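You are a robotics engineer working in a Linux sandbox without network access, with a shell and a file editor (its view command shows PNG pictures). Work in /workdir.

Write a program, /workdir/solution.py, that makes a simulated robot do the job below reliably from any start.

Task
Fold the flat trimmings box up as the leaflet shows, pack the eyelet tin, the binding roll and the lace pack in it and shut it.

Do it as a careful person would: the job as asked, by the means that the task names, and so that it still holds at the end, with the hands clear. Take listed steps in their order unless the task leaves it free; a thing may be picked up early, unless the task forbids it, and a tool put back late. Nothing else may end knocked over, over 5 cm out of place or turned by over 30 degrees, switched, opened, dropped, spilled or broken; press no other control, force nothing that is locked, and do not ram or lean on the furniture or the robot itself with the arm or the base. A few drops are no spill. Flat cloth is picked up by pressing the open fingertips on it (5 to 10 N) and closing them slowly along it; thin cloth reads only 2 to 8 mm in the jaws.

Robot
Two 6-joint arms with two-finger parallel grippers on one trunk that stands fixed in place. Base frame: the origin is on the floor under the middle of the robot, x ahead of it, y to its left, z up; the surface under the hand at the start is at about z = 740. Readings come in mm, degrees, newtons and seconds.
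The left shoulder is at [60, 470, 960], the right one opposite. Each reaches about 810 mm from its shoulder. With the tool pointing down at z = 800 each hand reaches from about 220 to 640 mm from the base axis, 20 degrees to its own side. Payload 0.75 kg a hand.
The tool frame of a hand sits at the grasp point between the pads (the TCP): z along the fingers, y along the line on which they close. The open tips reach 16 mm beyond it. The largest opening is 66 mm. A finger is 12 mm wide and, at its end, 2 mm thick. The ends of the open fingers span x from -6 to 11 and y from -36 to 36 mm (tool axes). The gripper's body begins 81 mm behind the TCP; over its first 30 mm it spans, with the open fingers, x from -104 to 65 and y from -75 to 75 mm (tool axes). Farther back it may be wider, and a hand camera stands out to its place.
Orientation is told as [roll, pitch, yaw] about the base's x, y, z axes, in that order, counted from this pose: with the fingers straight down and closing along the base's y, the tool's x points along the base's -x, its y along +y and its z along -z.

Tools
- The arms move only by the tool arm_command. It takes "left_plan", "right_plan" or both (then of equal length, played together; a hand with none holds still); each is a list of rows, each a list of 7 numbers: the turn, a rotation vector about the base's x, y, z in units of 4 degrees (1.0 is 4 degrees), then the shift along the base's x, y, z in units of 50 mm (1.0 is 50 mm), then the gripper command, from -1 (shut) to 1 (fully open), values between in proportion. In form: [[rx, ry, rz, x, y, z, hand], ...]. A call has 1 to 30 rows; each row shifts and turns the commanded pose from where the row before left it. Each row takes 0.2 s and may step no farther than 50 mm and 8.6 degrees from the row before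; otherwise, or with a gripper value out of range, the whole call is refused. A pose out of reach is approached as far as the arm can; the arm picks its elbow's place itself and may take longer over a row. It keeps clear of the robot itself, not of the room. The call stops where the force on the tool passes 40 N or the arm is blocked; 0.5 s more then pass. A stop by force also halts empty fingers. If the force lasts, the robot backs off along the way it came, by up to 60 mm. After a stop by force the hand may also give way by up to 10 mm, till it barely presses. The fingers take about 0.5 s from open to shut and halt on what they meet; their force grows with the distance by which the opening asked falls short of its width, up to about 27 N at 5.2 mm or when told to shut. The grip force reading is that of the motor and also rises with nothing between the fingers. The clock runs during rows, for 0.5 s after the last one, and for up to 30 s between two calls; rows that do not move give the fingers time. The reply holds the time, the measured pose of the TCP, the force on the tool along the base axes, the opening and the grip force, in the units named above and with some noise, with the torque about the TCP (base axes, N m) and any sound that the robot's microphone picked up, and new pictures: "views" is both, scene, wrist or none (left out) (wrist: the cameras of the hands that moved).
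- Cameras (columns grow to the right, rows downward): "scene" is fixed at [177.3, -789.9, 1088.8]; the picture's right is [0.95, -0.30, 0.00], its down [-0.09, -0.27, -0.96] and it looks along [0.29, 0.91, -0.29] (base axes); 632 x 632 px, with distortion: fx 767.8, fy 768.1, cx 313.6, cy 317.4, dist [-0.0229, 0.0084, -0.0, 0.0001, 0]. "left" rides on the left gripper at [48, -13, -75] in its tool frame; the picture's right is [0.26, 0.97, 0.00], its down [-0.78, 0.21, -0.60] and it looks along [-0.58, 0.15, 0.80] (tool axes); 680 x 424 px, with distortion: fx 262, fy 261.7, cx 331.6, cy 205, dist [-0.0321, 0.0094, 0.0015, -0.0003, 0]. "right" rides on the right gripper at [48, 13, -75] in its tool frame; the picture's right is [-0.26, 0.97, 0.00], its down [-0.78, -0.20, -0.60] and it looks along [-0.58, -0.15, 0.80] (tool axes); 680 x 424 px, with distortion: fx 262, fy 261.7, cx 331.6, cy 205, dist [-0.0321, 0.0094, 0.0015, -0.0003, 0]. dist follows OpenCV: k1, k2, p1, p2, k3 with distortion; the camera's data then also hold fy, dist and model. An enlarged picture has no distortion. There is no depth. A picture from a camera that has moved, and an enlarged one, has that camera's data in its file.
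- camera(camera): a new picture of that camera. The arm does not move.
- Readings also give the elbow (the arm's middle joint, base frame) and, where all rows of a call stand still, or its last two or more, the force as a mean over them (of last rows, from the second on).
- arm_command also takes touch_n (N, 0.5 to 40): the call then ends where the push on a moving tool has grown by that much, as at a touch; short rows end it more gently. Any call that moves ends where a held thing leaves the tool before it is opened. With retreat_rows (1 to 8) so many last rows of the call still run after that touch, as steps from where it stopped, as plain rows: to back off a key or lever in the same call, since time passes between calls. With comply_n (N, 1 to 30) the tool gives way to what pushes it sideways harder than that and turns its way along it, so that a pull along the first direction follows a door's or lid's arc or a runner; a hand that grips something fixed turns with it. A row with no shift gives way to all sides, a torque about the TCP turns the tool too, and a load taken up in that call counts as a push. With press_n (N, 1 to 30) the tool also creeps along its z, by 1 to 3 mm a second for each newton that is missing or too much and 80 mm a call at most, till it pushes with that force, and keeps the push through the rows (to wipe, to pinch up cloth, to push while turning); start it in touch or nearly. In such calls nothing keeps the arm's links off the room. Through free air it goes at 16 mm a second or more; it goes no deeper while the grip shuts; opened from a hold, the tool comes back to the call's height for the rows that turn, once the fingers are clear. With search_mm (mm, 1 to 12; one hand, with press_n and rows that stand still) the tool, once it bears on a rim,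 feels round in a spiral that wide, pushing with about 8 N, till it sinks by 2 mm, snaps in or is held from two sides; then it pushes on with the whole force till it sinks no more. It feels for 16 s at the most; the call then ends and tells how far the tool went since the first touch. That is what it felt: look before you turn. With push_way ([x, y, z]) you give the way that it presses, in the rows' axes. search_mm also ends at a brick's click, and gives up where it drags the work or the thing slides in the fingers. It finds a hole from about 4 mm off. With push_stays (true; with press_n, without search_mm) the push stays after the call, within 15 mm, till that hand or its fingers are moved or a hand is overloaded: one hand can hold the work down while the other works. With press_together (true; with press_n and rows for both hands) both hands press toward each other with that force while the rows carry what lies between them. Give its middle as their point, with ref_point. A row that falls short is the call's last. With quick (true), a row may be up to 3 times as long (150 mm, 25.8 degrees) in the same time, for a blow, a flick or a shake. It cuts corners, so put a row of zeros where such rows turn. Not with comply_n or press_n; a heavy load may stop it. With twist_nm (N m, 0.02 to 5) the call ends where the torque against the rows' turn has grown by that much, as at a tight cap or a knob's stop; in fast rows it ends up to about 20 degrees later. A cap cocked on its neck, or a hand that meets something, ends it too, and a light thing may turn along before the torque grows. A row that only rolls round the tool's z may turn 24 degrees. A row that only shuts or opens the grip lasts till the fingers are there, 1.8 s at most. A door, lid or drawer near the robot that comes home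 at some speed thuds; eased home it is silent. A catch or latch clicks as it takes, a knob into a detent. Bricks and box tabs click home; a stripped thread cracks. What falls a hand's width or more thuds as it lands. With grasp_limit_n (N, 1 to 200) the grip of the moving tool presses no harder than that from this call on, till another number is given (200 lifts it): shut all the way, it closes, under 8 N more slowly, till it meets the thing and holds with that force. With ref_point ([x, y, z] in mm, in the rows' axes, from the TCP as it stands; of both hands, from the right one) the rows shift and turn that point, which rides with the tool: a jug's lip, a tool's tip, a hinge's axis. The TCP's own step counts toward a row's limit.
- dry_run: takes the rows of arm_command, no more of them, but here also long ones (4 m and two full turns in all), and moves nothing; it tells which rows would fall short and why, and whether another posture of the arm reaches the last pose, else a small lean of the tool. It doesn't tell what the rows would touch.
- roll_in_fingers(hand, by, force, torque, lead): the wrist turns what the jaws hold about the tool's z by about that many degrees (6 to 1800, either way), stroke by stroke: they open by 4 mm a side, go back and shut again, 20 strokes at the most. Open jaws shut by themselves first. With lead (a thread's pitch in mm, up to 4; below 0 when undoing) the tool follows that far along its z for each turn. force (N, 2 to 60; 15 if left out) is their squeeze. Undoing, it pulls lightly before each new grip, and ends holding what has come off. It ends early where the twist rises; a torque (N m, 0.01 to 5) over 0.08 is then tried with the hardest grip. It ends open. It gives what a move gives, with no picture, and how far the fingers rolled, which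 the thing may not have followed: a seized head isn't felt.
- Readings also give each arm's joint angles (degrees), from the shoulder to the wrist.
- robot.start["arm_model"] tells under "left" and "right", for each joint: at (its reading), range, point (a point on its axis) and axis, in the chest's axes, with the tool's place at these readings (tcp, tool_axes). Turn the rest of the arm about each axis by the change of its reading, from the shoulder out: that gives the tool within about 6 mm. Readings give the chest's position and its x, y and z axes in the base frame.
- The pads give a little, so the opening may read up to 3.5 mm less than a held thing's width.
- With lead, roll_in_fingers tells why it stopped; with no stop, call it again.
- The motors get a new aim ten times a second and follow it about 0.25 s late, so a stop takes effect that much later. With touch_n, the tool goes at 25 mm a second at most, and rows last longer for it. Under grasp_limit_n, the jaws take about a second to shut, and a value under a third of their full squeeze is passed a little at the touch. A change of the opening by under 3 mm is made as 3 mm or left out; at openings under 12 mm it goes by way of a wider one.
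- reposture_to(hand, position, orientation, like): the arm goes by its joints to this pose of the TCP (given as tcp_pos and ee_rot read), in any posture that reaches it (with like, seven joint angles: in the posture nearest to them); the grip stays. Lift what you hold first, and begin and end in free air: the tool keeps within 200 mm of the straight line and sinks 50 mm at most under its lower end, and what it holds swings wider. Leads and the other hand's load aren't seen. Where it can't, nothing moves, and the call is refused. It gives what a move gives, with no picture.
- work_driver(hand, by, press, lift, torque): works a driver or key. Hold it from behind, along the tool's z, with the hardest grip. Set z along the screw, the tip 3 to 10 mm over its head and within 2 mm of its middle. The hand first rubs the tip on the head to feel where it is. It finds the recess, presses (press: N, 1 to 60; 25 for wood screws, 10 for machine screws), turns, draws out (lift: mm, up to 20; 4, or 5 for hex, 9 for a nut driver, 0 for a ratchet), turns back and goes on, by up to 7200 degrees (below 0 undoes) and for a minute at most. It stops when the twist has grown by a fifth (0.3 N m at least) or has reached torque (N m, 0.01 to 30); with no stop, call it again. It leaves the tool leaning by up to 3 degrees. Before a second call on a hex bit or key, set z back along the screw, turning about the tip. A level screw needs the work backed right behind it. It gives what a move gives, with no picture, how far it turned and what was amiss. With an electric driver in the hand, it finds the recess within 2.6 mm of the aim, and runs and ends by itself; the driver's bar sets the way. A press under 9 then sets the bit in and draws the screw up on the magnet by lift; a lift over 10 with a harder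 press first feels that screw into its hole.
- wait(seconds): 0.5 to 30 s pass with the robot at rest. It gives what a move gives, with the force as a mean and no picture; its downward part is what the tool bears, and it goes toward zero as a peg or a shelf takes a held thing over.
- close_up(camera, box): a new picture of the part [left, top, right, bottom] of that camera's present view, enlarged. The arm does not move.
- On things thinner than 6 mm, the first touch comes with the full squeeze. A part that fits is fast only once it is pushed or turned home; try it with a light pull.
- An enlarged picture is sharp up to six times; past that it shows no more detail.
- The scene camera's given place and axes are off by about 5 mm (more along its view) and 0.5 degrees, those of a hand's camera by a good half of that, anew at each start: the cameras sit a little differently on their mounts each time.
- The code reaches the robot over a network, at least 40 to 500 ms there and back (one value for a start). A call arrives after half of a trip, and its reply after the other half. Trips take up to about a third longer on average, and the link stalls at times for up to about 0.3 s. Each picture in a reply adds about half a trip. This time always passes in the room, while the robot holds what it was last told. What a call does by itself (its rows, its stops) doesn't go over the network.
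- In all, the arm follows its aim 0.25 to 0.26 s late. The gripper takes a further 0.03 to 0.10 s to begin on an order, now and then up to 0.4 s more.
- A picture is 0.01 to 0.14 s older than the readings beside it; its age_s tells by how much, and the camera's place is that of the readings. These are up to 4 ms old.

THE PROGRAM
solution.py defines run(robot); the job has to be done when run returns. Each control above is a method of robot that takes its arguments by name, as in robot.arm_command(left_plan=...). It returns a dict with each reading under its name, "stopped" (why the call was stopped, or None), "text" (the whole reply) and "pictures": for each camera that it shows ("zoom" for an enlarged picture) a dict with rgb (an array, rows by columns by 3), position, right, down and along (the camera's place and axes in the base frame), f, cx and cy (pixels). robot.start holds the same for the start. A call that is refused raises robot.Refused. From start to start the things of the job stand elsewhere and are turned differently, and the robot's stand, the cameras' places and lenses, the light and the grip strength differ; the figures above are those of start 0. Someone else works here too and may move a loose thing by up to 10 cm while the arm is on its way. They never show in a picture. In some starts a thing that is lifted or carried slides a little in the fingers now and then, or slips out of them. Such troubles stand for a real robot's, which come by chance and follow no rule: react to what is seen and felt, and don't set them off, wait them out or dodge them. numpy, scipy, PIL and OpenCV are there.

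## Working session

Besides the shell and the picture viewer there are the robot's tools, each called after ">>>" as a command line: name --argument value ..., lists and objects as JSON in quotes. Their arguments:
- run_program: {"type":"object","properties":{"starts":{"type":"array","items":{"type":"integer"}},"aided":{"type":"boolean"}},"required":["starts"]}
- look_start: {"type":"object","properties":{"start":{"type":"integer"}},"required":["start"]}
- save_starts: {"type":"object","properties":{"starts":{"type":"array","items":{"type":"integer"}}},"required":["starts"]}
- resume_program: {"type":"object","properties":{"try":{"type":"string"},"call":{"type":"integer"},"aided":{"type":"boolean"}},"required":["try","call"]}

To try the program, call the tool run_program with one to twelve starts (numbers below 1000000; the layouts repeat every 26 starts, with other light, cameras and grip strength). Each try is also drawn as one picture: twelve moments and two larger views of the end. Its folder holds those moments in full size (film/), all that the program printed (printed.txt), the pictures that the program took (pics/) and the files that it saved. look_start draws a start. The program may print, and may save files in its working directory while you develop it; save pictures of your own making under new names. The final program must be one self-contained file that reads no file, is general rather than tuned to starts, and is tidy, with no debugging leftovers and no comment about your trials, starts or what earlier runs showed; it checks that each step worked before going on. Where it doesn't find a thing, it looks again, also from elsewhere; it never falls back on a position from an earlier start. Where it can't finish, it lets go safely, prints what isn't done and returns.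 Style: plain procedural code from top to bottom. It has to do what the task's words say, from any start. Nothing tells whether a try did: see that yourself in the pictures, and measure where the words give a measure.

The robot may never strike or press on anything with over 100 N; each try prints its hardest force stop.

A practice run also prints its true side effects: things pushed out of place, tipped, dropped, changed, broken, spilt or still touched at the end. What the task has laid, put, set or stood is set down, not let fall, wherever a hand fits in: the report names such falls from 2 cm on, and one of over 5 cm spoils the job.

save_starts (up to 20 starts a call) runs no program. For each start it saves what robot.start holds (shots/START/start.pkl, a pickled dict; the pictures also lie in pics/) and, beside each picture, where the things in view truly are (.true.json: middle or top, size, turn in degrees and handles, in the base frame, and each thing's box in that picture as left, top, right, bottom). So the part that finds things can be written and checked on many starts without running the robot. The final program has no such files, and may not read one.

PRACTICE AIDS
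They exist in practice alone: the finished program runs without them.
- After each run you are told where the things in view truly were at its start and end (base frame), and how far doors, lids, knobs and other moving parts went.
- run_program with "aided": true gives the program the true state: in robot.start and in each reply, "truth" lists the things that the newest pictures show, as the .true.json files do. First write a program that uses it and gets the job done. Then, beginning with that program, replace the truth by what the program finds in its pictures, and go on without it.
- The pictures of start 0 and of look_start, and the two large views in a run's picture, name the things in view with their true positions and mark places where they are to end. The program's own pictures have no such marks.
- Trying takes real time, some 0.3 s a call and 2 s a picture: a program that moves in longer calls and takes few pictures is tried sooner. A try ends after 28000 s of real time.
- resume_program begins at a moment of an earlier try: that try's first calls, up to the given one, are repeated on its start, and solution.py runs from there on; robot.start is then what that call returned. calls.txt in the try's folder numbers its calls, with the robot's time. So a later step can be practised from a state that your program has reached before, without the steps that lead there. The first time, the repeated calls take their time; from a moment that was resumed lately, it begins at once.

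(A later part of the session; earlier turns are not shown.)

```bash
cd /workdir/dev; cat p1_core.py
```

```text
"""Folds the flat trimmings box, packs the tin, the roll and the lace pack in it and shuts it.

Lengths are in mm, angles in degrees, forces in N. The box frame has its origin on the table under the
middle of the floor panel, u across the box (away from the robot), v toward the lid and z up.
"""
import pickle, time, traceback  #dev
import contextlib
from types import SimpleNamespace

import cv2
import numpy as np
from numpy.linalg import norm
from scipy import ndimage
from scipy.spatial import KDTree
from scipy.spatial.transform import Rotation

S = SimpleNamespace()  # all that is known about the robot and the work


class Trouble(Exception):
    """A step can't go on as planned."""


# ---------------------------------------------------------------- geometry

UP = np.array([0.0, 0.0, 1.0])
ZERO = np.zeros(3)


def sin(a):
    return np.sin(np.radians(a))


def cos(a):
    return np.cos(np.radians(a))


def unit(v):
    return np.asarray(v, float) / norm(v)


def azimuth(d):
    return np.degrees(np.arctan2(d[1], d[0]))


def wrap(a):
    return (a + 180) % 360 - 180


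def turn(x, y, z):
    """Rotation matrix of a rotation vector."""
    return cv2.Rodrigues(np.radians([x, y, z]))[0]


def turn_between(A, B):
    """Rotation vector that takes orientation A to B."""
    return np.degrees(cv2.Rodrigues(B @ A.T)[0][:, 0])


def rx(a):
    return turn(a, 0, 0)


def ry(a):
    return turn(0, a, 0)


def rz(a):
    return turn(0, 0, a)


def swing(e, a):
    """The level direction e raised by the angle a."""
    return cos(a) * e + sin(a) * UP


def keyframe(table, k):
    """Row k of a table, interpolated between whole numbers."""
    return [np.interp(k, range(len(table)), column) for column in zip(*table)]


# ---------------------------------------------------------------- the arms

HANDS = ("left", "right")
SIDE = {"left": 1, "right": -1}
OTHER = {"left": "right", "right": "left"}
DOWNWARD = np.diag([-1.0, 1.0, -1.0])  # tool axes at orientation [0, 0, 0]
FLANGE = np.array([[0, 0, 1.0], [0, 1, 0], [-1, 0, 0]])
TIP = np.array([2.5, 0, 16])  # between the fingertips, in the tool frame
UPPER_ARM = np.array([59.55, 0, 300])
FOREARM, WRIST = 300.0, 199.7
LOWEST = np.array([-170, -100, 0, -175, 8, -174.0])
HIGHEST = np.array([170, 69, 175, 175, 125, 174.0])
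SERVO = np.radians([55, 250, 250, 40, 90, 40.0])  # joint stiffness, N m a degree


def shoulder(h):
    return np.array([60, 470 * SIDE[h], 960.0])


def forward(h, q):
    """TCP and tool axes at the joint angles q."""
    base = rz(q[0])
    fore = base @ ry(q[1] + q[2] - 90)
    R = fore @ rx(q[3]) @ ry(q[4]) @ rx(q[5]) @ FLANGE
    return shoulder(h) + base @ ry(q[1]) @ UPPER_ARM + FOREARM * fore[:, 0] + WRIST * R[:, 2], R


def inverse(h, tcp, R):
    """Joint angles of a TCP pose; out of reach, the shoulder joint comes out past its end."""
    w = tcp - WRIST * R[:, 2] - shoulder(h)
    upper, d = norm(UPPER_ARM), min(norm(w), 605)
    rise = np.degrees(np.arcsin(w[2] / norm(w)))
    at_shoulder = np.degrees(np.arccos((upper**2 + d**2 - FOREARM**2) / (2 * upper * d)))
    at_wrist = np.degrees(np.arccos((FOREARM**2 + d**2 - upper**2) / (2 * FOREARM * d)))
    q2 = azimuth(UPPER_ARM[::2]) - rise - at_shoulder
    M = (rz(azimuth(w)) @ ry(at_wrist - rise)).T @ R @ FLANGE.T
    return np.array([azimuth(w), q2 + (norm(w) - d) * 9, at_wrist - rise + 90 - q2, azimuth([-M[2, 0], M[1, 0]]),
                     np.degrees(np.arccos(np.clip(M[0, 0], -1, 1))), azimuth([M[0, 2], M[0, 1]])])


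def read_joints(h):
    R = Rotation.from_euler("xyz", S.reply[h + "_ee_rot"], degrees=True).as_matrix() @ DOWNWARD
    return inverse(h, np.array(S.reply[h + "_tcp_pos"]), R)


def opening(h):
    return S.reply[h + "_finger_gap"]


def tip_at(h, q):
    """True place of the fingertips and the tool axes when the joints read q."""
    tcp, R = forward(h, q + S.est[h + " joints"])
    return tcp + R @ TIP, R


def joints_for(h, p, R):
    """What the joints read when the fingertips truly are at p."""
    return inverse(h, p - R @ TIP, R) - S.est[h + " joints"]


def pose(h):
    return tip_at(h, read_joints(h))


def finger(h, e):
    """Inner edge of the fingertip on the side of e."""
    p, R = pose(h)
    return p + R[:, 1] * np.sign(R[:, 1] @ e) * opening(h) / 2


def between(c, R, e, gap):
    """Where the middle of the tips is when the fingertip on the side of e is at c."""
    return c - R[:, 1] * np.sign(R[:, 1] @ e) * gap / 2


def statics(h, q):
    """Lever arms of a force at the tip, and how far weight and friction leave each joint off its command."""
    base = rz(q[0])
    fore = base @ ry(q[1] + q[2] - 90)
    tcp, R = forward(h, q)
    top = shoulder(h)
    elbow = top + base @ ry(q[1]) @ UPPER_ARM
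    wrist = elbow + FOREARM * fore[:, 0]
    axes = np.array([UP, base[:, 1], base[:, 1], fore[:, 0], (fore @ rx(q[3]))[:, 1], R[:, 2]])
    points = np.array([top + base @ ry(q[1]) @ [20, 0, 210], elbow + 170 * fore[:, 0],
                       wrist + R @ [-10, 0, 80], tcp + R @ TIP])
    levers = np.cross(axes, points[:, None] - np.array([top, top, elbow, wrist, wrist, wrist])) / 1000
    weight = -9.81 * (levers[:3, :, 2] * [[0, 0.8, 0, 0, 0, 0], [0, 0.6, 0.6, 0, 0, 0], [1] * 6]).sum(0)
    sag = weight * [0, 0.125, 0.125, 0.6, 0.45, 1.0]
    return levers[3], sag, np.array([0.1, 0.15 + 0.083 * abs(weight[1]), 0.43, 0.17, 0.2, 0.15])


def softness(h):
    """How far the tip gives for each newton, as a matrix."""
    levers = statics(h, read_joints(h))[0]
    return 1000 * levers.T @ np.diag(np.radians(1 / SERVO)) @ levers


def grip(e, lean, t, along=0, flip=1):
    """Tool axes that close along e, the body leaning toward e by lean and toward t by along.

    The camera is on the side of t unless flip is -1."""
    z = -(cos(along) * swing(e, 90 - lean) + sin(along) * t)
    y = swing(e, -lean)
    y = y * np.sign(np.cross(y, z) @ t) * flip
    return np.array([np.cross(y, z), y, z]).T


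def reaching(h, p, roll=0):
    """Tool axes that point down at p, leaning toward the shoulder as far as the reach asks for."""
    d = p - shoulder(h)
    return rz(azimuth(d)) @ ry(-np.clip((norm(d[:2]) - 430) / 6.5, 0, 45)) @ rz(roll) @ DOWNWARD


def corner_rise(R):
    """How far the lowest corner of a shut fingertip lies under the middle of its end."""
    return 6 * abs(R[2, 0]) + 2 * abs(R[2, 1])


# ---------------------------------------------------------------- moving

def call(name, **arguments):
    S.calls += 1  #dev
    try:
        reply = getattr(S.robot, name)(**arguments)
    except S.robot.Refused as refusal:
        S.calls -= 1  #dev
        raise Trouble(f"{name} was refused: {refusal}")
    if "left_tcp_pos" in reply:
        S.reply = reply
    S.clicks += sum(line.count("click") for line in reply["text"].split("\n") if "heard" in line)
    took(reply)  #dev
    return reply


def command_joints(h, q):
    """Brings the hand to a commanded pose that is known exactly."""
    tcp, R = forward(h, q)
    tcp, angles = np.round(tcp), np.round(Rotation.from_matrix(R @ DOWNWARD).as_euler("xyz", degrees=True))
    S.command[h] = inverse(h, tcp, Rotation.from_euler("xyz", angles, degrees=True).as_matrix() @ DOWNWARD)
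    as_read = S.command[h] * [-SIDE[h], 1, 1, -SIDE[h], 1, -SIDE[h]]  # the left arm counts its turning joints the other way
    call("reposture_to", hand=h, position=list(tcp), orientation=list(angles), like=list(np.insert(as_read, 2, 0)))
    S.goal[h], S.bias[h] = [*pose(h), ZERO], np.zeros(6)
    S.lost.discard(h)


def go(paths, step=25, swivel=6, **options):
    """Moves hands together along paths of (tip, axes, opening, force); what is left out or None stays.

    The joints are soft, so each command lies beyond its aim by their sag, friction and load."""
    rows, q, lag = {h: [] for h in paths}, {}, {}
    for h in paths:
        q[h] = read_joints(h)
        levers, sag, play = statics(h, q[h])
        lag[h] = np.clip((S.command[h] - S.bias[h] + sag - q[h] - levers @ S.goal[h][2] / SERVO) / play, -1, 1)
    command, goal, gap = dict(S.command), dict(S.goal), dict(S.gap)
    for points in zip(*paths.values()):
        start = dict(goal)
        for h, point in zip(paths, points):
            given = (*point, None, None, None, None)
            p, R, gap[h], force = [old if new is None else new for old, new in zip((*goal[h][:2], gap[h], goal[h][2]), given)]
            goal[h] = [p, R, force]
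        turns = {h: turn_between(start[h][1], goal[h][1]) for h in paths}
        count = max(1, *[int(np.ceil(max(norm(goal[h][0] - start[h][0]) / step, norm(turns[h]) / swivel,
                                         norm(goal[h][2] - start[h][2]) / 6))) for h in paths])
        for k in range(1, count + 1):
            shift = {}
            for h in paths:
                (p0, R0, f0), (p1, _, f1), t = start[h], goal[h], k / count
                aim, force = joints_for(h, p0 + (p1 - p0) * t, turn(*turns[h] * t) @ R0), f0 + (f1 - f0) * t
                if force[2] < -3.5:
                    before = joints_for(h, p0 + (p1 - p0) * (k - 1) / count, turn(*turns[h] * (k - 1) / count) @ R0)
                    lag[h] = np.clip((aim - before) / 0.12, -1, 1)
                else:
                    lag[h] = np.clip(lag[h] + (aim - q[h]) / 0.12, -1, 1)
                levers, sag, play = statics(h, aim)
                new = aim - sag + play * lag[h] + levers @ force / SERVO + S.bias[h]
                foresee(h, aim, lag[h], force)  #dev
                if (new < LOWEST).any() or (new > HIGHEST).any() or abs(new - command[h]).max() > 90:
                    note("unreachable", new, command[h], [f.name for f in traceback.extract_stack()[-5:-1]])  #dev
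                    raise Trouble(f"the {h} hand can't reach that")
                (a, Ra), (b, Rb) = forward(h, command[h]), forward(h, new)
                shift[h] = np.r_[turn_between(Ra, Rb) / 4, (b - a) / 50]
                q[h], command[h] = aim, new
            parts = max(int(max(norm(d[:3]) / 2.1, norm(d[3:]) / 0.98)) + 1 for d in shift.values())
            for h in paths:
                rows[h] += [[*map(float, shift[h] / parts), float(np.clip(gap[h] / 33 - 1, -1, 1))]] * parts
    S.command, S.goal, S.gap = command, goal, gap
    for i in range(0, len(rows[h]), 30):
        reply = call("arm_command", views="none", **{h + "_plan": rows[h][i:i + 30] for h in paths}, **options)
        short = [f"{key}: {reply[key]}" for key in reply if "out of reach" in key]
        if reply["stopped"] or short:
            for h in HANDS if reply["stopped"] else paths:
                q = read_joints(h)
                S.command[h], S.goal[h], S.bias[h] = q - statics(h, q)[1], [*pose(h), ZERO], np.zeros(6)
                S.lost.add(h)
            note("STOP", reply["stopped"], short)  #dev
            if S.held or "held thing" not in (reply["stopped"] or ""):
                raise Trouble(reply["stopped"] or short[0])
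            go({h: [(*goal[h][:2], None, goal[h][2])] for h in HANDS}, step, swivel, **options)  # card has only slid off a finger
            break
    save()  #dev


def move(h, *path, **options):
    go({h: path}, **options)


def pushing(force):
    """A point of a path that changes only the force."""
    return None, None, None, force


def fingers(gap):
    """A point of a path that changes only the opening."""
    return None, None, gap


STAY = ()


def correct(h):
    """Takes most of the hand's present miss into its next commands."""
    S.bias[h] = S.bias[h] + 0.6 * (joints_for(h, *S.goal[h][:2]) - read_joints(h))


def settle(h, rounds=2):
    for _ in range(rounds):
        if norm(S.goal[h][0] - pose(h)[0]) < 1.2:
            break
        correct(h)
        move(h, STAY)


def glide(h, p):
    """Creeps to p through free air, correcting the miss on the way."""
    start = S.goal[h][0]
    count = int(norm(p - start) / 6) + 1
    for k in range(1, count + 1):
        correct(h)
        move(h, (start + (p - start) * k / count,), step=3)


def follow(h, path):
    """Leads the tip along a path of (tip, axes, opening, force), pushing up to 6 N harder where it lags in v and z."""
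    extra, plane = ZERO, np.array([way(0, 1), UP])
    for p, R, gap, force in path:
        move(h, (p, R, gap, force + extra), step=5, swivel=4)
        lag = plane @ (p - pose(h)[0])
        extra = extra + 0.7 * plane.T @ np.linalg.solve(plane @ softness(h) @ plane.T, lag)
        extra = extra * min(1, 6 / norm(extra))
        trace(h, extra)  #dev
        if abs(lag[0]) > 22 or abs(lag[1]) > 12:
            raise Trouble("the card has jammed")


def crank(h, place, angles, push=1.0, growth=0.02, most=9):
    """Swings a panel through the angles; place(angle) gives the tip, the tool axes and the way of pushing."""
    last = angles[0]
    for angle in angles:
        p, R, n = place(angle)
        push, last = push + growth * (angle - last), angle
        for _ in range(3):
            move(h, (p, R, None, push * n), step=5)
            miss = p - pose(h)[0]
            lag = miss @ n
            if norm(miss - lag * n) > 22:
                raise Trouble("the finger has been pushed aside")
            push = np.clip(push + 0.7 * lag / (n @ softness(h) @ n), 0, most)
            trace(h, angle, push)  #dev
            if lag < 7:
                break
        else:
            if angle < angles[-1] - 30:
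                raise Trouble("the panel doesn't give way")
            break
    return push
```

```bash
cd /workdir/dev; cat p2_box.py; cat p9_dev.py; cat st.py; cat /tmp/c.py
```

```text
# ---------------------------------------------------------------- the box

TABLE = 740.0
CARD = 2.9
NEAR, FAR = -1, 1
WHICH = {NEAR: "near ", FAR: "far "}


def cut_blank():
    """Each panel's parent, the middle of its hinge, its outward direction and its outline on the flat blank."""
    def both(*half):
        return [*half, *[(-u, v) for u, v in reversed(half)]]

    panels = {
        "floor": (None, (0, 0), (0, 1), both((91.5, -69), (91.5, 69))),
        "front wall": ("floor", (0, -69), (0, -1), both((91.7, -112.1), (91.7, -69))),
        "wall top": ("front wall", (0, -112.1), (0, -1), both((88.3, -118.8), (88.5, -112.1))),
        "inner wall": ("wall top", (0, -118.8), (0, -1), both((85.3, -160), (88, -118.8))),
        "back wall": ("floor", (0, 69), (0, 1), both((91.7, 69), (91.7, 112.1))),
        "lid": ("back wall", (0, 112.1), (0, 1), both((87, 112.1), (87, 240.2))),
        "flap": ("lid", (0, 240.2), (0, 1), both((81.8, 240.2), (70.2, 274.8))),
    }
    for s, which in WHICH.items():
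        for name, parent, hinge, out, outline in (
            ("side", which + "side", (91.5, 0), (1, 0), [(91.5, -65.7), (134.7, -65.7), (134.7, 65.7), (91.5, 65.7)]),
            ("back ear", which + "side", (113, 65.7), (0, 1),
             [(95, 65.7), (132.6, 65.7), (132.6, 95.6), (122.6, 114.8), (95, 114.8)]),
            ("front ear", which + "side", (113, -65.7), (0, -1),
             [(94.8, -122), (122.5, -122), (132.5, -103.2), (132.5, -65.7), (94.8, -65.7)]),
            ("wing", "lid", (87, 180), (1, 0),
             [(87, 118), (95.3, 119.1), (106.1, 129.5), (115.9, 143.5), (122.2, 158.4), (122.2, 219.4), (87, 232.7)]),
        ):
            mirrored = [(s * u, v) for u, v in outline][::s]
            panels[which + name] = ("floor" if name == "side" else parent, (s * hinge[0], hinge[1]), (s * out[0], out[1]), mirrored)
    return {name: SimpleNamespace(parent=parent, hinge=np.array([*hinge, CARD / 2]), out=np.array([*out, 0.0]),
                                  outline=np.array(outline, float),
                                  width=((np.array(outline) - hinge) @ out).max())
            for name, (parent, hinge, out, outline) in panels.items()}


PANELS = cut_blank()
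FOLDS = [name for name in PANELS if name != "floor"]


def box_axes(box):
    """The box frame; it is mirrored when the lid lies to the right, so that both cases are worked alike."""
    return rz(box[2]) @ np.diag([S.mirror, 1, 1])


def way(u, v, z=0):
    return box_axes(S.est["box"]) @ [u, v, z]


def at(u, v, z=0):
    return np.array([*S.est["box"][:2], TABLE]) + way(u, v, z)


def in_box(p):
    return (p - at(0, 0)) @ box_axes(S.est["box"])


def angle(name):
    return S.est[name][0]


def frames(est):
    """For each panel the rotation and shift that take a point of the flat blank to its place in the room."""
    placed = {"floor": (box_axes(est["box"]), np.array([*est["box"][:2], TABLE]))}
    for name in FOLDS:
        panel = PANELS[name]
        (R, t), fold = placed[panel.parent], turn(*est[name][0] * np.array([panel.out[1], -panel.out[0], 0]))
        placed[name] = R @ fold, t + R @ (panel.hinge - fold @ panel.hinge)
    return placed


def cover(step):
    """Points spread over the faces and rims of each panel."""
    points = {}
    for name, panel in PANELS.items():
        outline = panel.outline.astype(np.float32)
        low, high = outline.min(0), outline.max(0)
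        grid = [(u, v) for u in np.arange(low[0] + step / 2, high[0], step) for v in np.arange(low[1] + step / 2, high[1], step)
                if cv2.pointPolygonTest(outline, (float(u), float(v)), False) > 0]
        for a, b in zip(outline, np.roll(outline, -1, 0)):
            grid += list(np.linspace(a, b, int(norm(b - a) / step) + 2)[:-1])
        points[name] = np.c_[grid, np.full(len(grid), CARD / 2)]
    return points


COVER, FINE_COVER = cover(18), cover(5)


def box_points(points=COVER):
    return np.concatenate([points[name] @ R.T + t for name, (R, t) in frames(S.est).items()])


# ---------------------------------------------------------------- keeping clear

TRUNK = 183, 836  # x of its front and z of its top
FINGER_BALLS = np.array([(2.5, 2, 12, 5), (0, 7, -10, 11), (-4, 12, -35, 17), (-6, 15, -62, 20)])
BODY_BALLS = np.array([(0, y, -95, 23) for y in (-56, -28, 0, 28, 56)] + [
    (-80, 0, -112, 31), (-40, 0, -128, 18), (0, 0, -135, 34), (0, 0, -170, 32), (0, 0, -200, 30)])


def balls(h, p, R, gap):
    """Spheres (x, y, z, radius) that hold the hand and forearm; the first eight are the fingers."""
    opened = FINGER_BALLS + [0, gap / 2, 0, 0]
    hand = np.r_[opened, opened * [1, -1, 1, 1], BODY_BALLS, [(50, -13 * SIDE[h], -80, 20)]]
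    hand[:, :3] = (hand[:, :3] - TIP) @ R.T + p
    q = joints_for(h, p, R)
    elbow, wrist = shoulder(h) + rz(q[0]) @ ry(min(q[1], 90)) @ UPPER_ARM, hand[-2, :3]
    return np.r_[hand, [np.r_[wrist + (elbow - wrist) * t, 28] for t in (0.15, 0.3, 0.5, 0.7)]]


def apart(A, B):
    """Least distance between spheres A and the spheres or points B."""
    return (norm(A[:, None, :3] - B[:, :3], axis=2) - A[:, 3:] - (B[:, 3] if B.shape[1] > 3 else 0)).min()


NOBODY = np.zeros((1, 4))


def other_balls(h):
    return balls(OTHER[h], *S.goal[OTHER[h]][:2], S.gap[OTHER[h]])


def room(h, p, R, gap=0, other=None):
    """How comfortably a pose lies within the joints' ranges and clear of the other hand, the table and the trunk.

    The elbow is to stay well bent: on a stretched arm the joints' friction reads as a force that stops the hand."""
    q, mine = joints_for(h, p, R), balls(h, p, R, gap)
    if other is None and OTHER[h] not in S.idle:
        other = other_balls(h)
    x, _, z = (mine[8:, :3] - mine[8:, 3:]).T
    return min(65 - q[1], (q[2] - 48) / 4, q[4] - 17, 120 - q[4], 166 - abs(q[5]), 166 - abs(q[3]), z.min() - TABLE - 20,
               np.maximum(x - TRUNK[0], z - TRUNK[1]).min(), 99 if other is None else (apart(mine, other) - 8) / 2)


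def room_along(h, poses, other=None):
    """The least room at a row of poses, between which the wrist must not have to unwind."""
    rolls = [joints_for(h, *pose[:2])[5] for pose in poses]
    return min(150 - abs(np.diff(rolls)).max(), *[room(h, *pose, other=other) for pose in poses])


def choose(options, score, enough=4, purpose=None):
    """The first of the options that scores enough, or else the best; a way already tried for the purpose counts less."""
    best, tried = None, S.tried.setdefault(purpose, []) if purpose else []
    for option in options:
        value = min(score(*option), enough) - 1.5 * tried.count(option[0])
        if best is None or value > best[0]:
            best = value, option
        if value >= enough:
            break
    note("choose", best[1], round(best[0], 1)) if best[0] < enough else None  #dev
    tried.append(best[1][0])
    return best[1]


def home(h):
    return np.array([380, 330 * SIDE[h], 950.0])


def travel(h, p, R, gap=None, height=830):
    """Goes up, over by the joints and down to p, clear of the other hand and the box."""
    def raised(p, R, z):
        p = np.r_[p[:2], max(p[2], z)]
        while (q := joints_for(h, p, R))[1] > 64 or q[2] < 58:
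            p = p + 6 * unit(shoulder(h) - p + R[:, 2] * WRIST)
        return p

    S.idle.discard(h)
    if OTHER[h] in S.idle and min(apart(balls(h, x, R, 66), other_balls(h)) for x in (p, raised(p, R, height))) < 60:
        travel(OTHER[h], home(OTHER[h]), reaching(OTHER[h], home(OTHER[h])), height=930)
        S.idle.add(OTHER[h])
    if h in S.lost:
        p0, R0 = pose(h)
        move(h, (raised(p0, R0, height), R0, None, ZERO), step=15)
        command_joints(h, joints_for(h, S.goal[h][0] + 10 * UP, R0))
    p0, R0, _ = S.goal[h]
    S.bias[h] = np.zeros(6)
    gap = S.gap[h] if gap is None else gap
    other, box, best = other_balls(h), box_points(), None
    at_home = joints_for(h, home(h), DOWNWARD)
    for back, lift in [(0, 0), (0.1, 0), (0, 40), (0.2, 0), (0.2, 50), (0.4, 0), (0, 90), (0.4, 90), (0.7, 0), (0.7, 110), (1, 110)]:
        ends = [joints_for(h, raised(x, X, height + lift), X) for x, X in ((p0, R0), (p, R))]
        stops = [ends[0], *[q + back * (at_home - q) * [1, 1, 1, 0, 0, 0] for q in ends], ends[1]]
        path = [tip_at(h, ends[0])]
        for a, b in zip(stops, stops[1:]):
            path += [tip_at(h, q) for q in np.linspace(a, b, int(np.ceil(abs(b - a).max() / 10)) + 1)[1:]]
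        spheres = [balls(h, *x, max(gap, S.gap[h])) for x in path]
        free = [apart(x, other) for x in spheres]
        score = min(min(free) - min(25, free[0] - 2, free[-1] - 2), min(apart(x, box) for x in spheres) - 15,
                    min(x[0][2] for x in path) - height + 15)
        if best is None or score > best[0]:
            best = score, path, min(free)
        if score >= 0:
            break
    score, path, free = best
    note("travel", h, round(score), round(free)) if score < 0 else None  #dev
    if min(free, apart(balls(h, p, R, gap), other)) < 0:
        raise Trouble("the hands would meet")
    move(h, (*path[0], None, ZERO), *[(*x, gap) for x in path[1:]], (p, R, gap), STAY, STAY, step=35, swivel=8)


# ---------------------------------------------------------------- development only
np.set_printoptions(precision=1, suppress=True, linewidth=250)
S.calls = 0; S.truth = {}; S.verbose = 0; S.keep = 0; S.stage = 0; LAST = 9; RESUME = None; VERBOSE = 0; DRAGS = 0; TRIES = 8; STAGE = None; KEEP = 0
def plain(x):
    if isinstance(x, (float, np.floating)): return round(float(x), 1)
    if isinstance(x, np.ndarray): return str(x.round(1)) if x.ndim < 2 else 'R'
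    if isinstance(x, (list, tuple)): return '(' + ' '.join(str(plain(y)) for y in x) + ')'
    if isinstance(x, dict): return ' '.join(f'{k}:{plain(v)}' for k, v in x.items())
    return x
def note(*a): print(' '.join(' '.join(str(plain(x)) for x in (S.calls, *a)).replace('[ ', '[').split()), file=open('log.txt', 'a'))
CAP = 2400; ABORT = 0
S.peak = {h: (0, 0) for h in HANDS}; S.foreseen = {}
def foresee(h, q, lag, force):
    lev, sag, play = statics(h, q); fore = rz(q[0]) @ ry(q[1] + q[2] - 90)
    axes = np.array([UP, rz(q[0])[:, 1], rz(q[0])[:, 1], fore[:, 0], (fore @ rx(q[3]))[:, 1], forward(h, q)[1][:, 2]])
    S.foreseen[h] = F = np.linalg.lstsq(np.c_[lev, axes], lag * play * SERVO, rcond=0.01)[0][:3] + force
    S.peak[h] = max(S.peak[h], (norm(F), q[2]))
def took(reply):
    for h in HANDS:
        if h in S.foreseen and h + '_wrist_force' in reply:
            print(S.calls, h, *np.round(reply[h + '_wrist_force']), *np.round(-S.foreseen.pop(h)), round(S.peak[h][0]), round(read_joints(h)[2]), file=open('force.txt', 'a'))
            S.peak[h] = (0, 0)
    if reply.get('time_s', 0) > CAP: note('CAP'); raise RuntimeError('cap')
    if 'truth' in reply and reply.get('pictures'):
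        for t in reply['truth']: S.truth[t['name']] = dict(t, call=S.calls)
def save(force=False):
    if S.keep or force:
        state = {k: v for k, v in vars(S).items() if k not in ('robot', 'views')}
        state['reply'] = {k: v for k, v in S.reply.items() if k != 'pictures'}
        state['lens'] = {c: SimpleNamespace(**{**vars(l), 'picture': {**l.picture, 'rgb': np.zeros((*l.picture['rgb'].shape[:2], 0))}}) for c, l in S.lens.items()}
        pickle.dump(state, open('state%d.pkl' % S.calls, 'wb'))
def begin(robot):
    global RESUME, STAGE, LAST
    took(robot.start); S.verbose = VERBOSE
    if isinstance(RESUME, list):
        when = lambda run, n: float(open(f'/workdir/runs/{run}/calls.txt').read().split('\n')[n - 1].split()[1])
        run, n, STAGE = min(RESUME, key=lambda x: abs(when(*x[:2]) - robot.start['time_s']))
        RESUME, LAST = f'/workdir/runs/{run}/state{n}.pkl', STAGE
        note('resume', run, n, robot.start['time_s'], when(run, n))
    if RESUME:
        vars(S).update(pickle.load(open(RESUME, 'rb'))); S.verbose = VERBOSE
        if 'left_tcp_pos' in robot.start: S.reply = robot.start
    S.keep = KEEP
    if STAGE == 7: S.packed = True
    return S.stage if STAGE is None else STAGE
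def true_name(name):
    for s, which in WHICH.items():
        if name.startswith(which): return 'flat trimmings box ' + ('left ' if s * S.mirror < 0 else 'right ') + name[len(which):].replace('wing', 'lid wing')
    return 'flat trimmings box ' + name.replace('flap', 'lid flap')
def true_est():
    b = S.truth['flat trimmings box']; e = {'box': np.array([*b['centre'][:2], b['yaw']])}
    for n in FOLDS: e[n] = np.array([S.truth.get(true_name(n), {}).get('now', 0.0)])
    return e
def short(n): return ''.join(w[0] for w in n.split()) if n not in ('flap', 'far wing', 'near wing') else {'flap': 'fl', 'far wing': 'fwg', 'near wing': 'nwg'}[n]
def report(tag, views, est=None):
    est = est or S.est; t = true_est() if S.truth else None
    d = est['box'] - t['box'] if t else ZERO; d = np.r_[d[:2], wrap(d[2])]
    note(tag, 'agree %.2f' % agreement(views, est)[0], est['box'], d if t else '', ' '.join(
        '%s=%.0f' % (short(n), est[n][0]) + ('/%.0f' % t[n][0] if t and true_name(n) in S.truth and S.calls - S.truth[true_name(n)]['call'] < 4 and abs(t[n][0] - est[n][0]) > 3.5 else '')
        for n in FOLDS if n not in S.fixed and (abs(est[n][0] - getattr(S, 'shown', {}).get(n, 0)) > 3.5 or t and true_name(n) in S.truth and S.calls - S.truth[true_name(n)]['call'] < 4 and abs(t[n][0] - est[n][0]) > 3.5)))
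    S.shown = {n: est[n][0] for n in FOLDS}
    if tag == 'blank': note({k: est[k] for k in CALIBRATION if k != 'box'})
    pickle.dump(([(v.camera, v.picture) for v in views], est, S.truth), open('views%d.pkl' % S.calls, 'wb')) if tag != 'blank' else None
    save(True)
def trace(h, *a):
    level = VERBOSE.get(S.stage, 0) if isinstance(VERBOSE, dict) else VERBOSE
    if level:
        level = level if S.truth else 1
        if level > 1: call('camera', camera='scene'); save()
        p, R = pose(h); g = opening(h); e = true_est() if level > 1 else None
        names = {3: (*FRONT, 'near side', 'far side', 'near front ear', 'far front ear'), 7: ('back wall', 'lid', 'flap', 'near wing', 'far wing')}.get(S.stage) or [n for n in FOLDS if e and n in PANELS and true_name(n) in S.truth and abs(e[n][0] - angle(n)) > 3.5]
        r0 = lambda x: np.round(x).astype(int)
        note(h[0], *[r0(x) if isinstance(x, np.ndarray) else x for x in a], r0(in_box(p + R[:, 1] * g / 2)), r0(in_box(p - R[:, 1] * g / 2)) if g > 1 else '', 'err', r0(in_box(p) - in_box(S.goal[h][0])), 'g', g,
             ' '.join('%s=%.0f' % (short(n), e[n][0]) for n in names) if e else '', r0(e['box']) if e else '')
import sys
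exec(''.join(open(f).read()+'\n' for f in ('p1_core.py','p2_box.py','p3_vision.py','p4_look.py','p5_fold.py','p6_pack.py','p7_run.py','p9_dev.py')))
from PIL import Image
def note(*a): print(*[plain(x) for x in a])
def load(run,n):
    S.hidden=set()
    vars(S).update(pickle.load(open(f'/workdir/runs/{run}/state{n}.pkl','rb')))
def load_views(run,n):
    load(run,n); v,est,S.truth=pickle.load(open(f'/workdir/runs/{run}/views{n}.pkl','rb')); return [study(c,p) for c,p in v]
def parts(h,p,R,gap=0,other=None):
    q,mine=joints_for(h,p,R),balls(h,p,R,gap); x,_,z=(mine[8:,:3]-mine[8:,3:]).T
    return np.array([65-q[1],q[4]-17,120-q[4],166-abs(q[5]),166-abs(q[3]),z.min()-TABLE-20,np.maximum(x-TRUNK[0],z-TRUNK[1]).min(),99 if other is None else (apart(mine,other)-8)/2])
def draw(view,est):
    im=cv2.resize(view.picture['rgb'],None,fx=2,fy=2,interpolation=cv2.INTER_CUBIC); e=match_edges(view,est,3)
    if e:
        for xy,c,f,m in zip(e.xy,e.cut,e.found,e.miss): cv2.circle(im,tuple(int(v*16+4) for v in xy),12,(255,0,0) if not f or abs(m)>1.8 else (0,255,255) if c else (0,255,0),-1,cv2.LINE_AA,3)
    return im
def show(ims,cols,w,out='/tmp/m.png'):
    ims=[cv2.resize(m,(w,int(m.shape[0]*w/m.shape[1])),interpolation=cv2.INTER_AREA) for m in ims]; rows=[ims[i:i+cols] for i in range(0,len(ims),cols)]
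    W=np.zeros((sum(max(m.shape[0] for m in r) for r in rows),w*cols,3),np.uint8); y=0
    for r in rows:
        for i,m in enumerate(r): W[y:y+m.shape[0],i*w:i*w+w]=m
        y+=max(m.shape[0] for m in r)
    Image.fromarray(W).save(out)
exec(open('st.py').read())
import glob
def note(*a): pass
def first(run,tag):
    L=open(f'/workdir/runs/{run}/log.txt').read().split('\n'); n=[int(l.split()[0]) for l in L if tag in l][0]
    return max(k for f in glob.glob(f'/workdir/runs/{run}/state*.pkl') if (k:=int(f.split('state')[1][:-4]))<=n)
# how close were the grasps of batch 104?
for run in ('104_start28','104_start27','104_start30','104_start37','104_start33','104_start38'):
  try: load(run,first(run,'== pack the'))
  except IndexError: continue
  L=open(f'/workdir/runs/{run}/log.txt').read().split('\n'); i0=[i for i,l in enumerate(L) if '== pack the' in l][0]
  card=box_points(FINE_COVER); card=card[card[:,2]>TABLE+8]; T=KDTree(card); last=None
  for l in L[i0:]:
    if ' grasp ' in l: last=l
    if ' set ' in l:
        name=' '.join(l.split()[2:4]); along,lean,flip,start,end=map(float,last.split('(')[1].split(')')[0].split())
        e=rz(end)[:,0]; R=grip(e,lean,np.cross(UP,e),along,flip); h='right' if name==PACK else 'left'
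        tgt=at(0,-20 if S.mirror>0 else 30) if name==PACK else at(36 if name==TIN else -36, 26 if S.mirror>0 else -20)
        z=3.5+corner_rise(R)+abs(R[2,1])*(WIDTH[name]+20)/2; p=np.r_[tgt[:2],CARD]+np.r_[R[:2,2]*(10-z),TABLE+z]
        out=[]
        for hand in (finger_edges(p,R,WIDTH[name]),balls(h,p,R,WIDTH[name])[8:]):
            d,i=T.query(hand[:,:3]); k=(d-hand[:,3]).argmin(); out.append((round((d-hand[:,3])[k]-1.5,1),k,in_box(card[i[k]]).round()))
        print(run,S.mirror,name,along,lean,flip,end,out,l.split('[')[1], 'bw',angle('back wall').round())
```

```bash
cd /workdir/runs; for s in 52 61 63; do echo "=== $s"; awk '/== raise the back wall/{p=1} p' 107_start$s/log.txt | cut -c1-200 | head -60; done
```

```text
=== 52
634 == raise the back wall
636 choose (-1 20 1) 3.5
648 see agree 0.80 [421.4 -24.2 30. ] [-0.6 2.8 0. ] bw=20 fl=63/58 fbe=83
648 == raise the back wall
660 see agree 0.85 [420.8 -27.5 30.2] [-0.2 2.5 0.2] bw=38 fl=58
663 == pack the eyelet tin
663 grasp eyelet tin (30 0 1 30.2 30.2) 3.6
663 grasp eyelet tin (30 0 1 30.2 30.2) 3.6
665 hover eyelet tin [454. 382.9 -156.3] [505.9 419.4 168.8] (511.0 421.0 749.0)
665 grasp eyelet tin (30 0 1 30.2 30.2) 3.6
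667 hover eyelet tin [505.9 419.4 168.8] [528.4 435.1 142.1] (530.0 434.0 748.0)
667 grasp eyelet tin (30 0 1 30.2 30.2) 3.6
669 hover eyelet tin [528.4 435.1 142.1] [527.6 435.1 168. ] (530.0 434.0 748.0)
670 STOP stopped in row 4 (left hand): the force on the tool passed its limit at 60 N (the readings are from after the stop); the commanded pose is now the measured one ()
670 TROUBLE stopped in row 4 (left hand): the force on the tool passed its limit at 60 N (the readings are from after the stop); the commanded pose is now the measured one
681 see agree 0.84 [420.8 -27.5 30.2] [-0.2 2.5 0.2]
681 == pack the eyelet tin
681 grasp eyelet tin (30 0 1 30.2 30.2) 3.5
681 grasp eyelet tin (30 0 1 30.2 30.2) 3.5
683 hover eyelet tin [529.4 437.3 59.2] [527.6 435. 131.9] (530.0 434.0 748.0)
684 STOP stopped in row 4 (left hand): the force on the tool passed its limit at 51 N (the readings are from after the stop); the commanded pose is now the measured one ()
684 TROUBLE stopped in row 4 (left hand): the force on the tool passed its limit at 51 N (the readings are from after the stop); the commanded pose is now the measured one
695 see agree 0.83 [420.8 -27.4 30.3] [-0.2 2.6 0.3]
695 == pack the eyelet tin
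695 grasp eyelet tin (30 0 1 30.3 30.3) 3.4
695 grasp eyelet tin (30 0 1 30.3 30.3) 3.4
697 hover eyelet tin [528.8 438. 54.4] [527.7 435. 156.1] (530.0 434.0 748.0)
698 STOP stopped in row 4 (left hand): the force on the tool passed its limit at 62 N (the readings are from after the stop); the commanded pose is now the measured one ()
698 TROUBLE stopped in row 4 (left hand): the force on the tool passed its limit at 62 N (the readings are from after the stop); the commanded pose is now the measured one
709 see agree 0.84 [420.6 -27.5 30.2] [-0.4 2.5 0.2]
709 == pack the eyelet tin
709 grasp eyelet tin (30 0 1 30.2 30.2) 3.5
709 grasp eyelet tin (30 0 1 30.2 30.2) 3.5
711 hover eyelet tin [528.9 437. 68.1] [527.6 435.2 149.9] (530.0 434.0 748.0)
712 STOP stopped in row 4 (left hand): the force on the tool passed its limit at 50 N (the readings are from after the stop); the commanded pose is now the measured one ()
712 TROUBLE stopped in row 4 (left hand): the force on the tool passed its limit at 50 N (the readings are from after the stop); the commanded pose is now the measured one
723 see agree 0.83 [420.8 -27.6 30.2] [-0.2 2.4 0.2]
723 == pack the eyelet tin
723 grasp eyelet tin (30 0 1 30.2 30.2) 3.5
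723 grasp eyelet tin (30 0 1 30.2 30.2) 3.5
725 hover eyelet tin [529.3 437.5 53.9] [527.5 435.3 166.6] (530.0 434.0 748.0)
726 STOP stopped in row 4 (left hand): the force on the tool passed its limit at 61 N (the readings are from after the stop); the commanded pose is now the measured one ()
726 TROUBLE stopped in row 4 (left hand): the force on the tool passed its limit at 61 N (the readings are from after the stop); the commanded pose is now the measured one
737 see agree 0.84 [420.8 -27.5 30.2] [-0.2 2.5 0.2]
737 GAVE UP could not pack the eyelet tin
=== 61
746 == raise the back wall
748 choose (-1 20 1) 3.5
760 see agree 0.72 [421.5 24.6 -209.9] [-7.5 -4.4 0.1] bw=19 fl=70/60
760 == raise the back wall
772 see agree 0.66 [423.9 25.6 -210.6] [-6.1 -4.4 -0.6] bw=42 l=-2 fl=69/60 nwg=97/103
775 == pack the eyelet tin
775 grasp eyelet tin (30 0 1 114.4 99.4) 3.0
775 grasp eyelet tin (30 0 1 114.4 99.4) 3.0
777 hover eyelet tin [504.9 349.8 70. ] [505.3 346.9 107.4] (509.0 352.0 748.0)
784 took eyelet tin 50.0 [1.3 -0.4 0.2]
794 set eyelet tin 50.0 [1.1 -0.1 2.7] [0. 0. 0.]
799 see agree 0.65 [423.6 25.4 -210.6] [-5.4 -5.6 -0.6] fl=68/60 nwg=96/103 fbe=84/88
799 == pack the binding roll
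799 grasp binding roll (0 0 1 -30.6 -30.6) 4.5
799 grasp binding roll (0 0 1 -30.6 -30.6) 4.5
802 hover binding roll [419. 381.3 120.8] [419. 381.7 168.3] (422.0 384.0 748.0)
810 took binding roll 51.1 [-0.8 -0.1 -0.7]
821 set binding roll 51.1 [-0. 0.1 1.6] [0. 0. 0.]
826 see agree 0.65 [423.5 25.7 -210.6] [-5.5 -5.3 -0.6] fl=67/60 ns=86/89 nwg=95/103 fbe=84/88
826 == pack the lace pack
826 choose (10 -14 -1 242.6 59.4) 1.6
826 grasp lace pack (10 -14 -1 242.6 59.4) 1.6
826 choose (10 -14 -1 242.6 59.4) 1.6
826 grasp lace pack (10 -14 -1 242.6 59.4) 1.6
828 hover lace pack [453.1 -329.9 176.6] [452.9 -329.7 177.5] (460.0 -325.0 748.0)
836 took lace pack 30.3 [0.6 -1. 0.5]
848 set lace pack 0.0 [-0.4 -1.1 -3.5] [0. 0. 0.]
848 TROUBLE the lace pack has slipped out
853 see agree 0.64 [423.5 25.7 -210.6] [-5.5 -5.3 -0.6] fl=67/60 ns=86/89 nwg=96/103 fbe=84/88
856 == pack the lace pack
856 choose (20 -14 1 236.4 59.4) 2.6
856 grasp lace pack (20 -14 1 236.4 59.4) 2.6
856 choose (20 -14 1 236.4 59.4) 2.6
856 grasp lace pack (20 -14 1 236.4 59.4) 2.6
859 hover lace pack [448.7 -338.9 170.4] [449.8 -340. 170.6] (456.0 -334.0 748.0)
866 took lace pack 30.0 [0.8 -0.6 0.4]
867 STOP stopped in row 3 (right hand): the held thing left the tool; the commanded pose is now the measured one ()
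867 TROUBLE stopped in row 3 (right hand): the held thing left the tool; the commanded pose is now the measured one
879 see agree 0.65 [423.5 25.9 -210.6] [-5.5 -5.1 -0.6] fl=66/60 ns=86/89 nwg=96/103
882 == pack the lace pack
882 choose (20 -14 1 229.4 59.4) 2.6
882 grasp lace pack (20 -14 1 229.4 59.4) 2.6
882 choose (20 -14 1 229.4 59.4) 2.6
882 grasp lace pack (20 -14 1 229.4 59.4) 2.6
885 hover lace pack [442.9 -348.3 163.4] [443. -349.3 164. ] (449.0 -343.0 748.0)
893 took lace pack 24.1 [-0.9 0.3 2.7]
906 set lace pack 0.0 [-0.4 0.2 -1.6] [0. 0. 0.]
906 TROUBLE the lace pack has slipped out
911 see agree 0.65 [423.5 25.5 -210.6] [-5.5 -5.5 -0.6] fl=66/60 ns=86/89 nwg=96/103 fbe=84/88
914 == pack the lace pack
914 choose (20 -14 1 221.7 59.4) 2.6
914 grasp lace pack (20 -14 1 221.7 59.4) 2.6
914 choose (20 -14 1 221.7 59.4) 2.6
914 grasp lace pack (20 -14 1 221.7 59.4) 2.6
917 hover lace pack [436.5 -358. 155.7] [436.9 -359.1 156.5] (444.0 -353.0 748.0)
925 took lace pack 30.3 [-0.1 -0.3 0.6]
926 STOP stopped in row 3 (right hand): the held thing left the tool; the commanded pose is now the measured one ()
926 TROUBLE stopped in row 3 (right hand): the held thing left the tool; the commanded pose is now the measured one
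938 see agree 0.66 [423.5 25.9 -210.6] [-5.5 -5.1 -0.6] fl=66/60 nwg=96/103 fbe=85/88
941 == pack the lace pack
=== 63
661 == raise the back wall
663 choose (-1 20 1) 3.3
675 see agree 0.77 [420.2 24.5 -210.8] [0.2 -2.5 -0.8] bw=5 l=20 fl=75/54 fbe=77
675 == raise the back wall
687 doubts (lid)
687 see agree 0.86 [432.4 43.2 -209.6] [-0.6 -1.8 -0.6] bw=14 l=41 fl=66 fbe=87
687 == raise the back wall
699 see agree 0.87 [443.2 55.5 -208.7] [-0.8 -1.5 -0.7] bw=22 fl=62
699 == raise the back wall
702 == move the box
715 doubts (lid)
715 see agree 0.83 [420.9 25.6 -210.4] [-0.1 -2.4 -0.4]
726 see agree 0.89 [422. 30.2 -210.8] [-0. -1.8 -0.8] bw=39 l=47 nbe=85
729 == pack the eyelet tin
729 grasp eyelet tin (30 0 1 99.2 99.2) 3.6
729 grasp eyelet tin (30 0 1 99.2 99.2) 3.6
731 hover eyelet tin [345.8 289.2 110.3] [345.9 287. -148.5] (345.0 290.0 748.0)
739 took eyelet tin 49.6 [-0.2 1.2 -0.5]
750 set eyelet tin 49.6 [0.4 -0.4 -0.2] [0. 0. 0.]
755 see agree 0.88 [421.8 30.4 -210.8] [-0.2 -1.6 -0.8]
755 == pack the binding roll
755 grasp binding roll (0 0 1 149.2 149.2) 4.4
755 grasp binding roll (0 0 1 149.2 149.2) 4.4
757 hover binding roll [580.4 336.8 146.8] [579.5 338.1 155.1] (578.0 341.0 748.0)
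765 took binding roll 48.7 [-1.4 0.6 -1. ]
776 set binding roll 48.7 [-0.6 -0.4 -0. ] [0. 0. 0.]
781 see agree 0.85 [421.8 30.5 -210.8] [-0.2 -1.5 -0.8]
781 == pack the lace pack
781 choose (20 0 1 34.0 59.2) -3.1
781 grasp lace pack (20 0 1 34.0 59.2) -3.1
781 aside lace pack [560. -359.7 124. ] [480 -365 0] 80.2
781 grasp lace pack (0 0 1 34.0 90) 6.7
783 hover lace pack [560. -359.7 124. ] [558. -363.8 123.2] (563.0 -360.0 748.0)
791 took lace pack 27.0 [-0.3 0.1 -1.5]
798 set lace pack 27.0 [0.3 0.5 -0.3] [0. 0. 0.]
803 choose (20 0 1 89.7 59.2) -3.1
803 grasp lace pack (20 0 1 89.7 59.2) -3.1
805 hover lace pack [482.7 -363.9 179.7] [480.2 -364.2 179.7] (486.0 -361.0 748.0)
813 took lace pack 27.0 [-1.5 -1.5 -1.6]
814 unreachable [49. 74.4 16.3 -25.2 82.9 83.1] [48.3 64.3 35. -25.7 73.4 84.7] (<lambda> pack bring move)
814 TROUBLE the right hand can't reach that
820 see agree 0.89 [421.8 30.4 -210.8] [-0.2 -1.6 -0.8]
820 == pack the lace pack
820 choose (20 0 1 -266.9 59.2) -3.1
820 grasp lace pack (20 0 1 -266.9 59.2) -3.1
820 aside lace pack [490.5 -362.2 -176.9] [480 -365 0] 10.8
820 grasp lace pack (0 0 -1 -86.9 90) 3.5
822 hover lace pack [490.5 -362.2 -176.9] [485. -364.2 -179.8] (490.0 -361.0 748.0)
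830 took lace pack 27.3 [0.9 -0.8 -0.6]
839 set lace pack 27.0 [0. 0.7 -0.4] [0. 0. 0.]
845 choose (20 0 1 87.2 59.2) -3.1
845 grasp lace pack (20 0 1 87.2 59.2) -3.1
847 hover lace pack [482.3 -364.2 177.2] [480.8 -364.7 177.1] (486.0 -361.0 748.0)
854 took lace pack 27.0 [0.5 0.3 -0.7]
855 unreachable [49.2 74.5 16.2 -24.2 83.1 82.1] [48.4 64.3 34.7 -24.6 73.7 83.7] (<lambda> pack bring move)
855 TROUBLE the right hand can't reach that
861 see agree 0.87 [421.7 30.4 -210.8] [-0.3 -1.6 -0.8]
861 == pack the lace pack
861 choose (38 -14 -1 101.8 59.2) -3.0
861 grasp lace pack (38 -14 -1 101.8 59.2) -3.0
```

```bash
cd /workdir/runs; ls 107_start52/film 107_start52 | head -40; awk '$1>=664 && $1<=672' 107_start52/force.txt; sed -n '665,672p' 107_start52/calls.txt | cut -c1-250; ls 107_start52/pics | tail -30
```

```text
107_start52:
calls.txt
film
film.png
force.txt
log.txt
pics
printed.txt
solution.py
state105.pkl
state120.pkl
state159.pkl
state174.pkl
state192.pkl
state207.pkl
state245.pkl
state271.pkl
state300.pkl
state317.pkl
state346.pkl
state378.pkl
state393.pkl
state416.pkl
state429.pkl
state45.pkl
state466.pkl
state481.pkl
state494.pkl
state527.pkl
state541.pkl
state573.pkl
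state589.pkl
state617.pkl
state634.pkl
state648.pkl
state660.pkl
state681.pkl
state695.pkl
state709.pkl
state72.pkl
664 left 2.0 0.0 5.0 2.0 0.0 10.0 16 126
666 left 2.0 2.0 4.0 2.0 0.0 9.0 16 113
668 left 2.0 1.0 4.0 2.0 0.0 9.0 17 106
670 left -25.0 -3.0 19.0 -15.0 -1.0 9.0 17 106
671 left -0.0 -1.0 -8.0 -1.0 -1.0 -9.0 16 105
672 left -1.0 -1.0 -7.0 0.0 -0.0 -8.0 9 100
665 1236.7 s camera
666 1245.0 s arm_command
667 1245.1 s camera
668 1256.2 s arm_command
669 1256.2 s camera
670 1257.6 s arm_command
671 1260.2 s arm_command
672 1262.2 s arm_command
750_zoom.json
750_zoom.png
751_zoom.json
751_zoom.png
752_zoom.json
752_zoom.png
754_left.json
754_left.png
764_zoom.json
764_zoom.png
765_zoom.json
765_zoom.png
766_zoom.json
766_zoom.png
769_left.json
769_left.png
779_zoom.json
779_zoom.png
780_zoom.json
780_zoom.png
781_zoom.json
781_zoom.png
783_left.json
783_left.png
793_zoom.json
793_zoom.png
794_zoom.json
794_zoom.png
795_zoom.json
795_zoom.png
```

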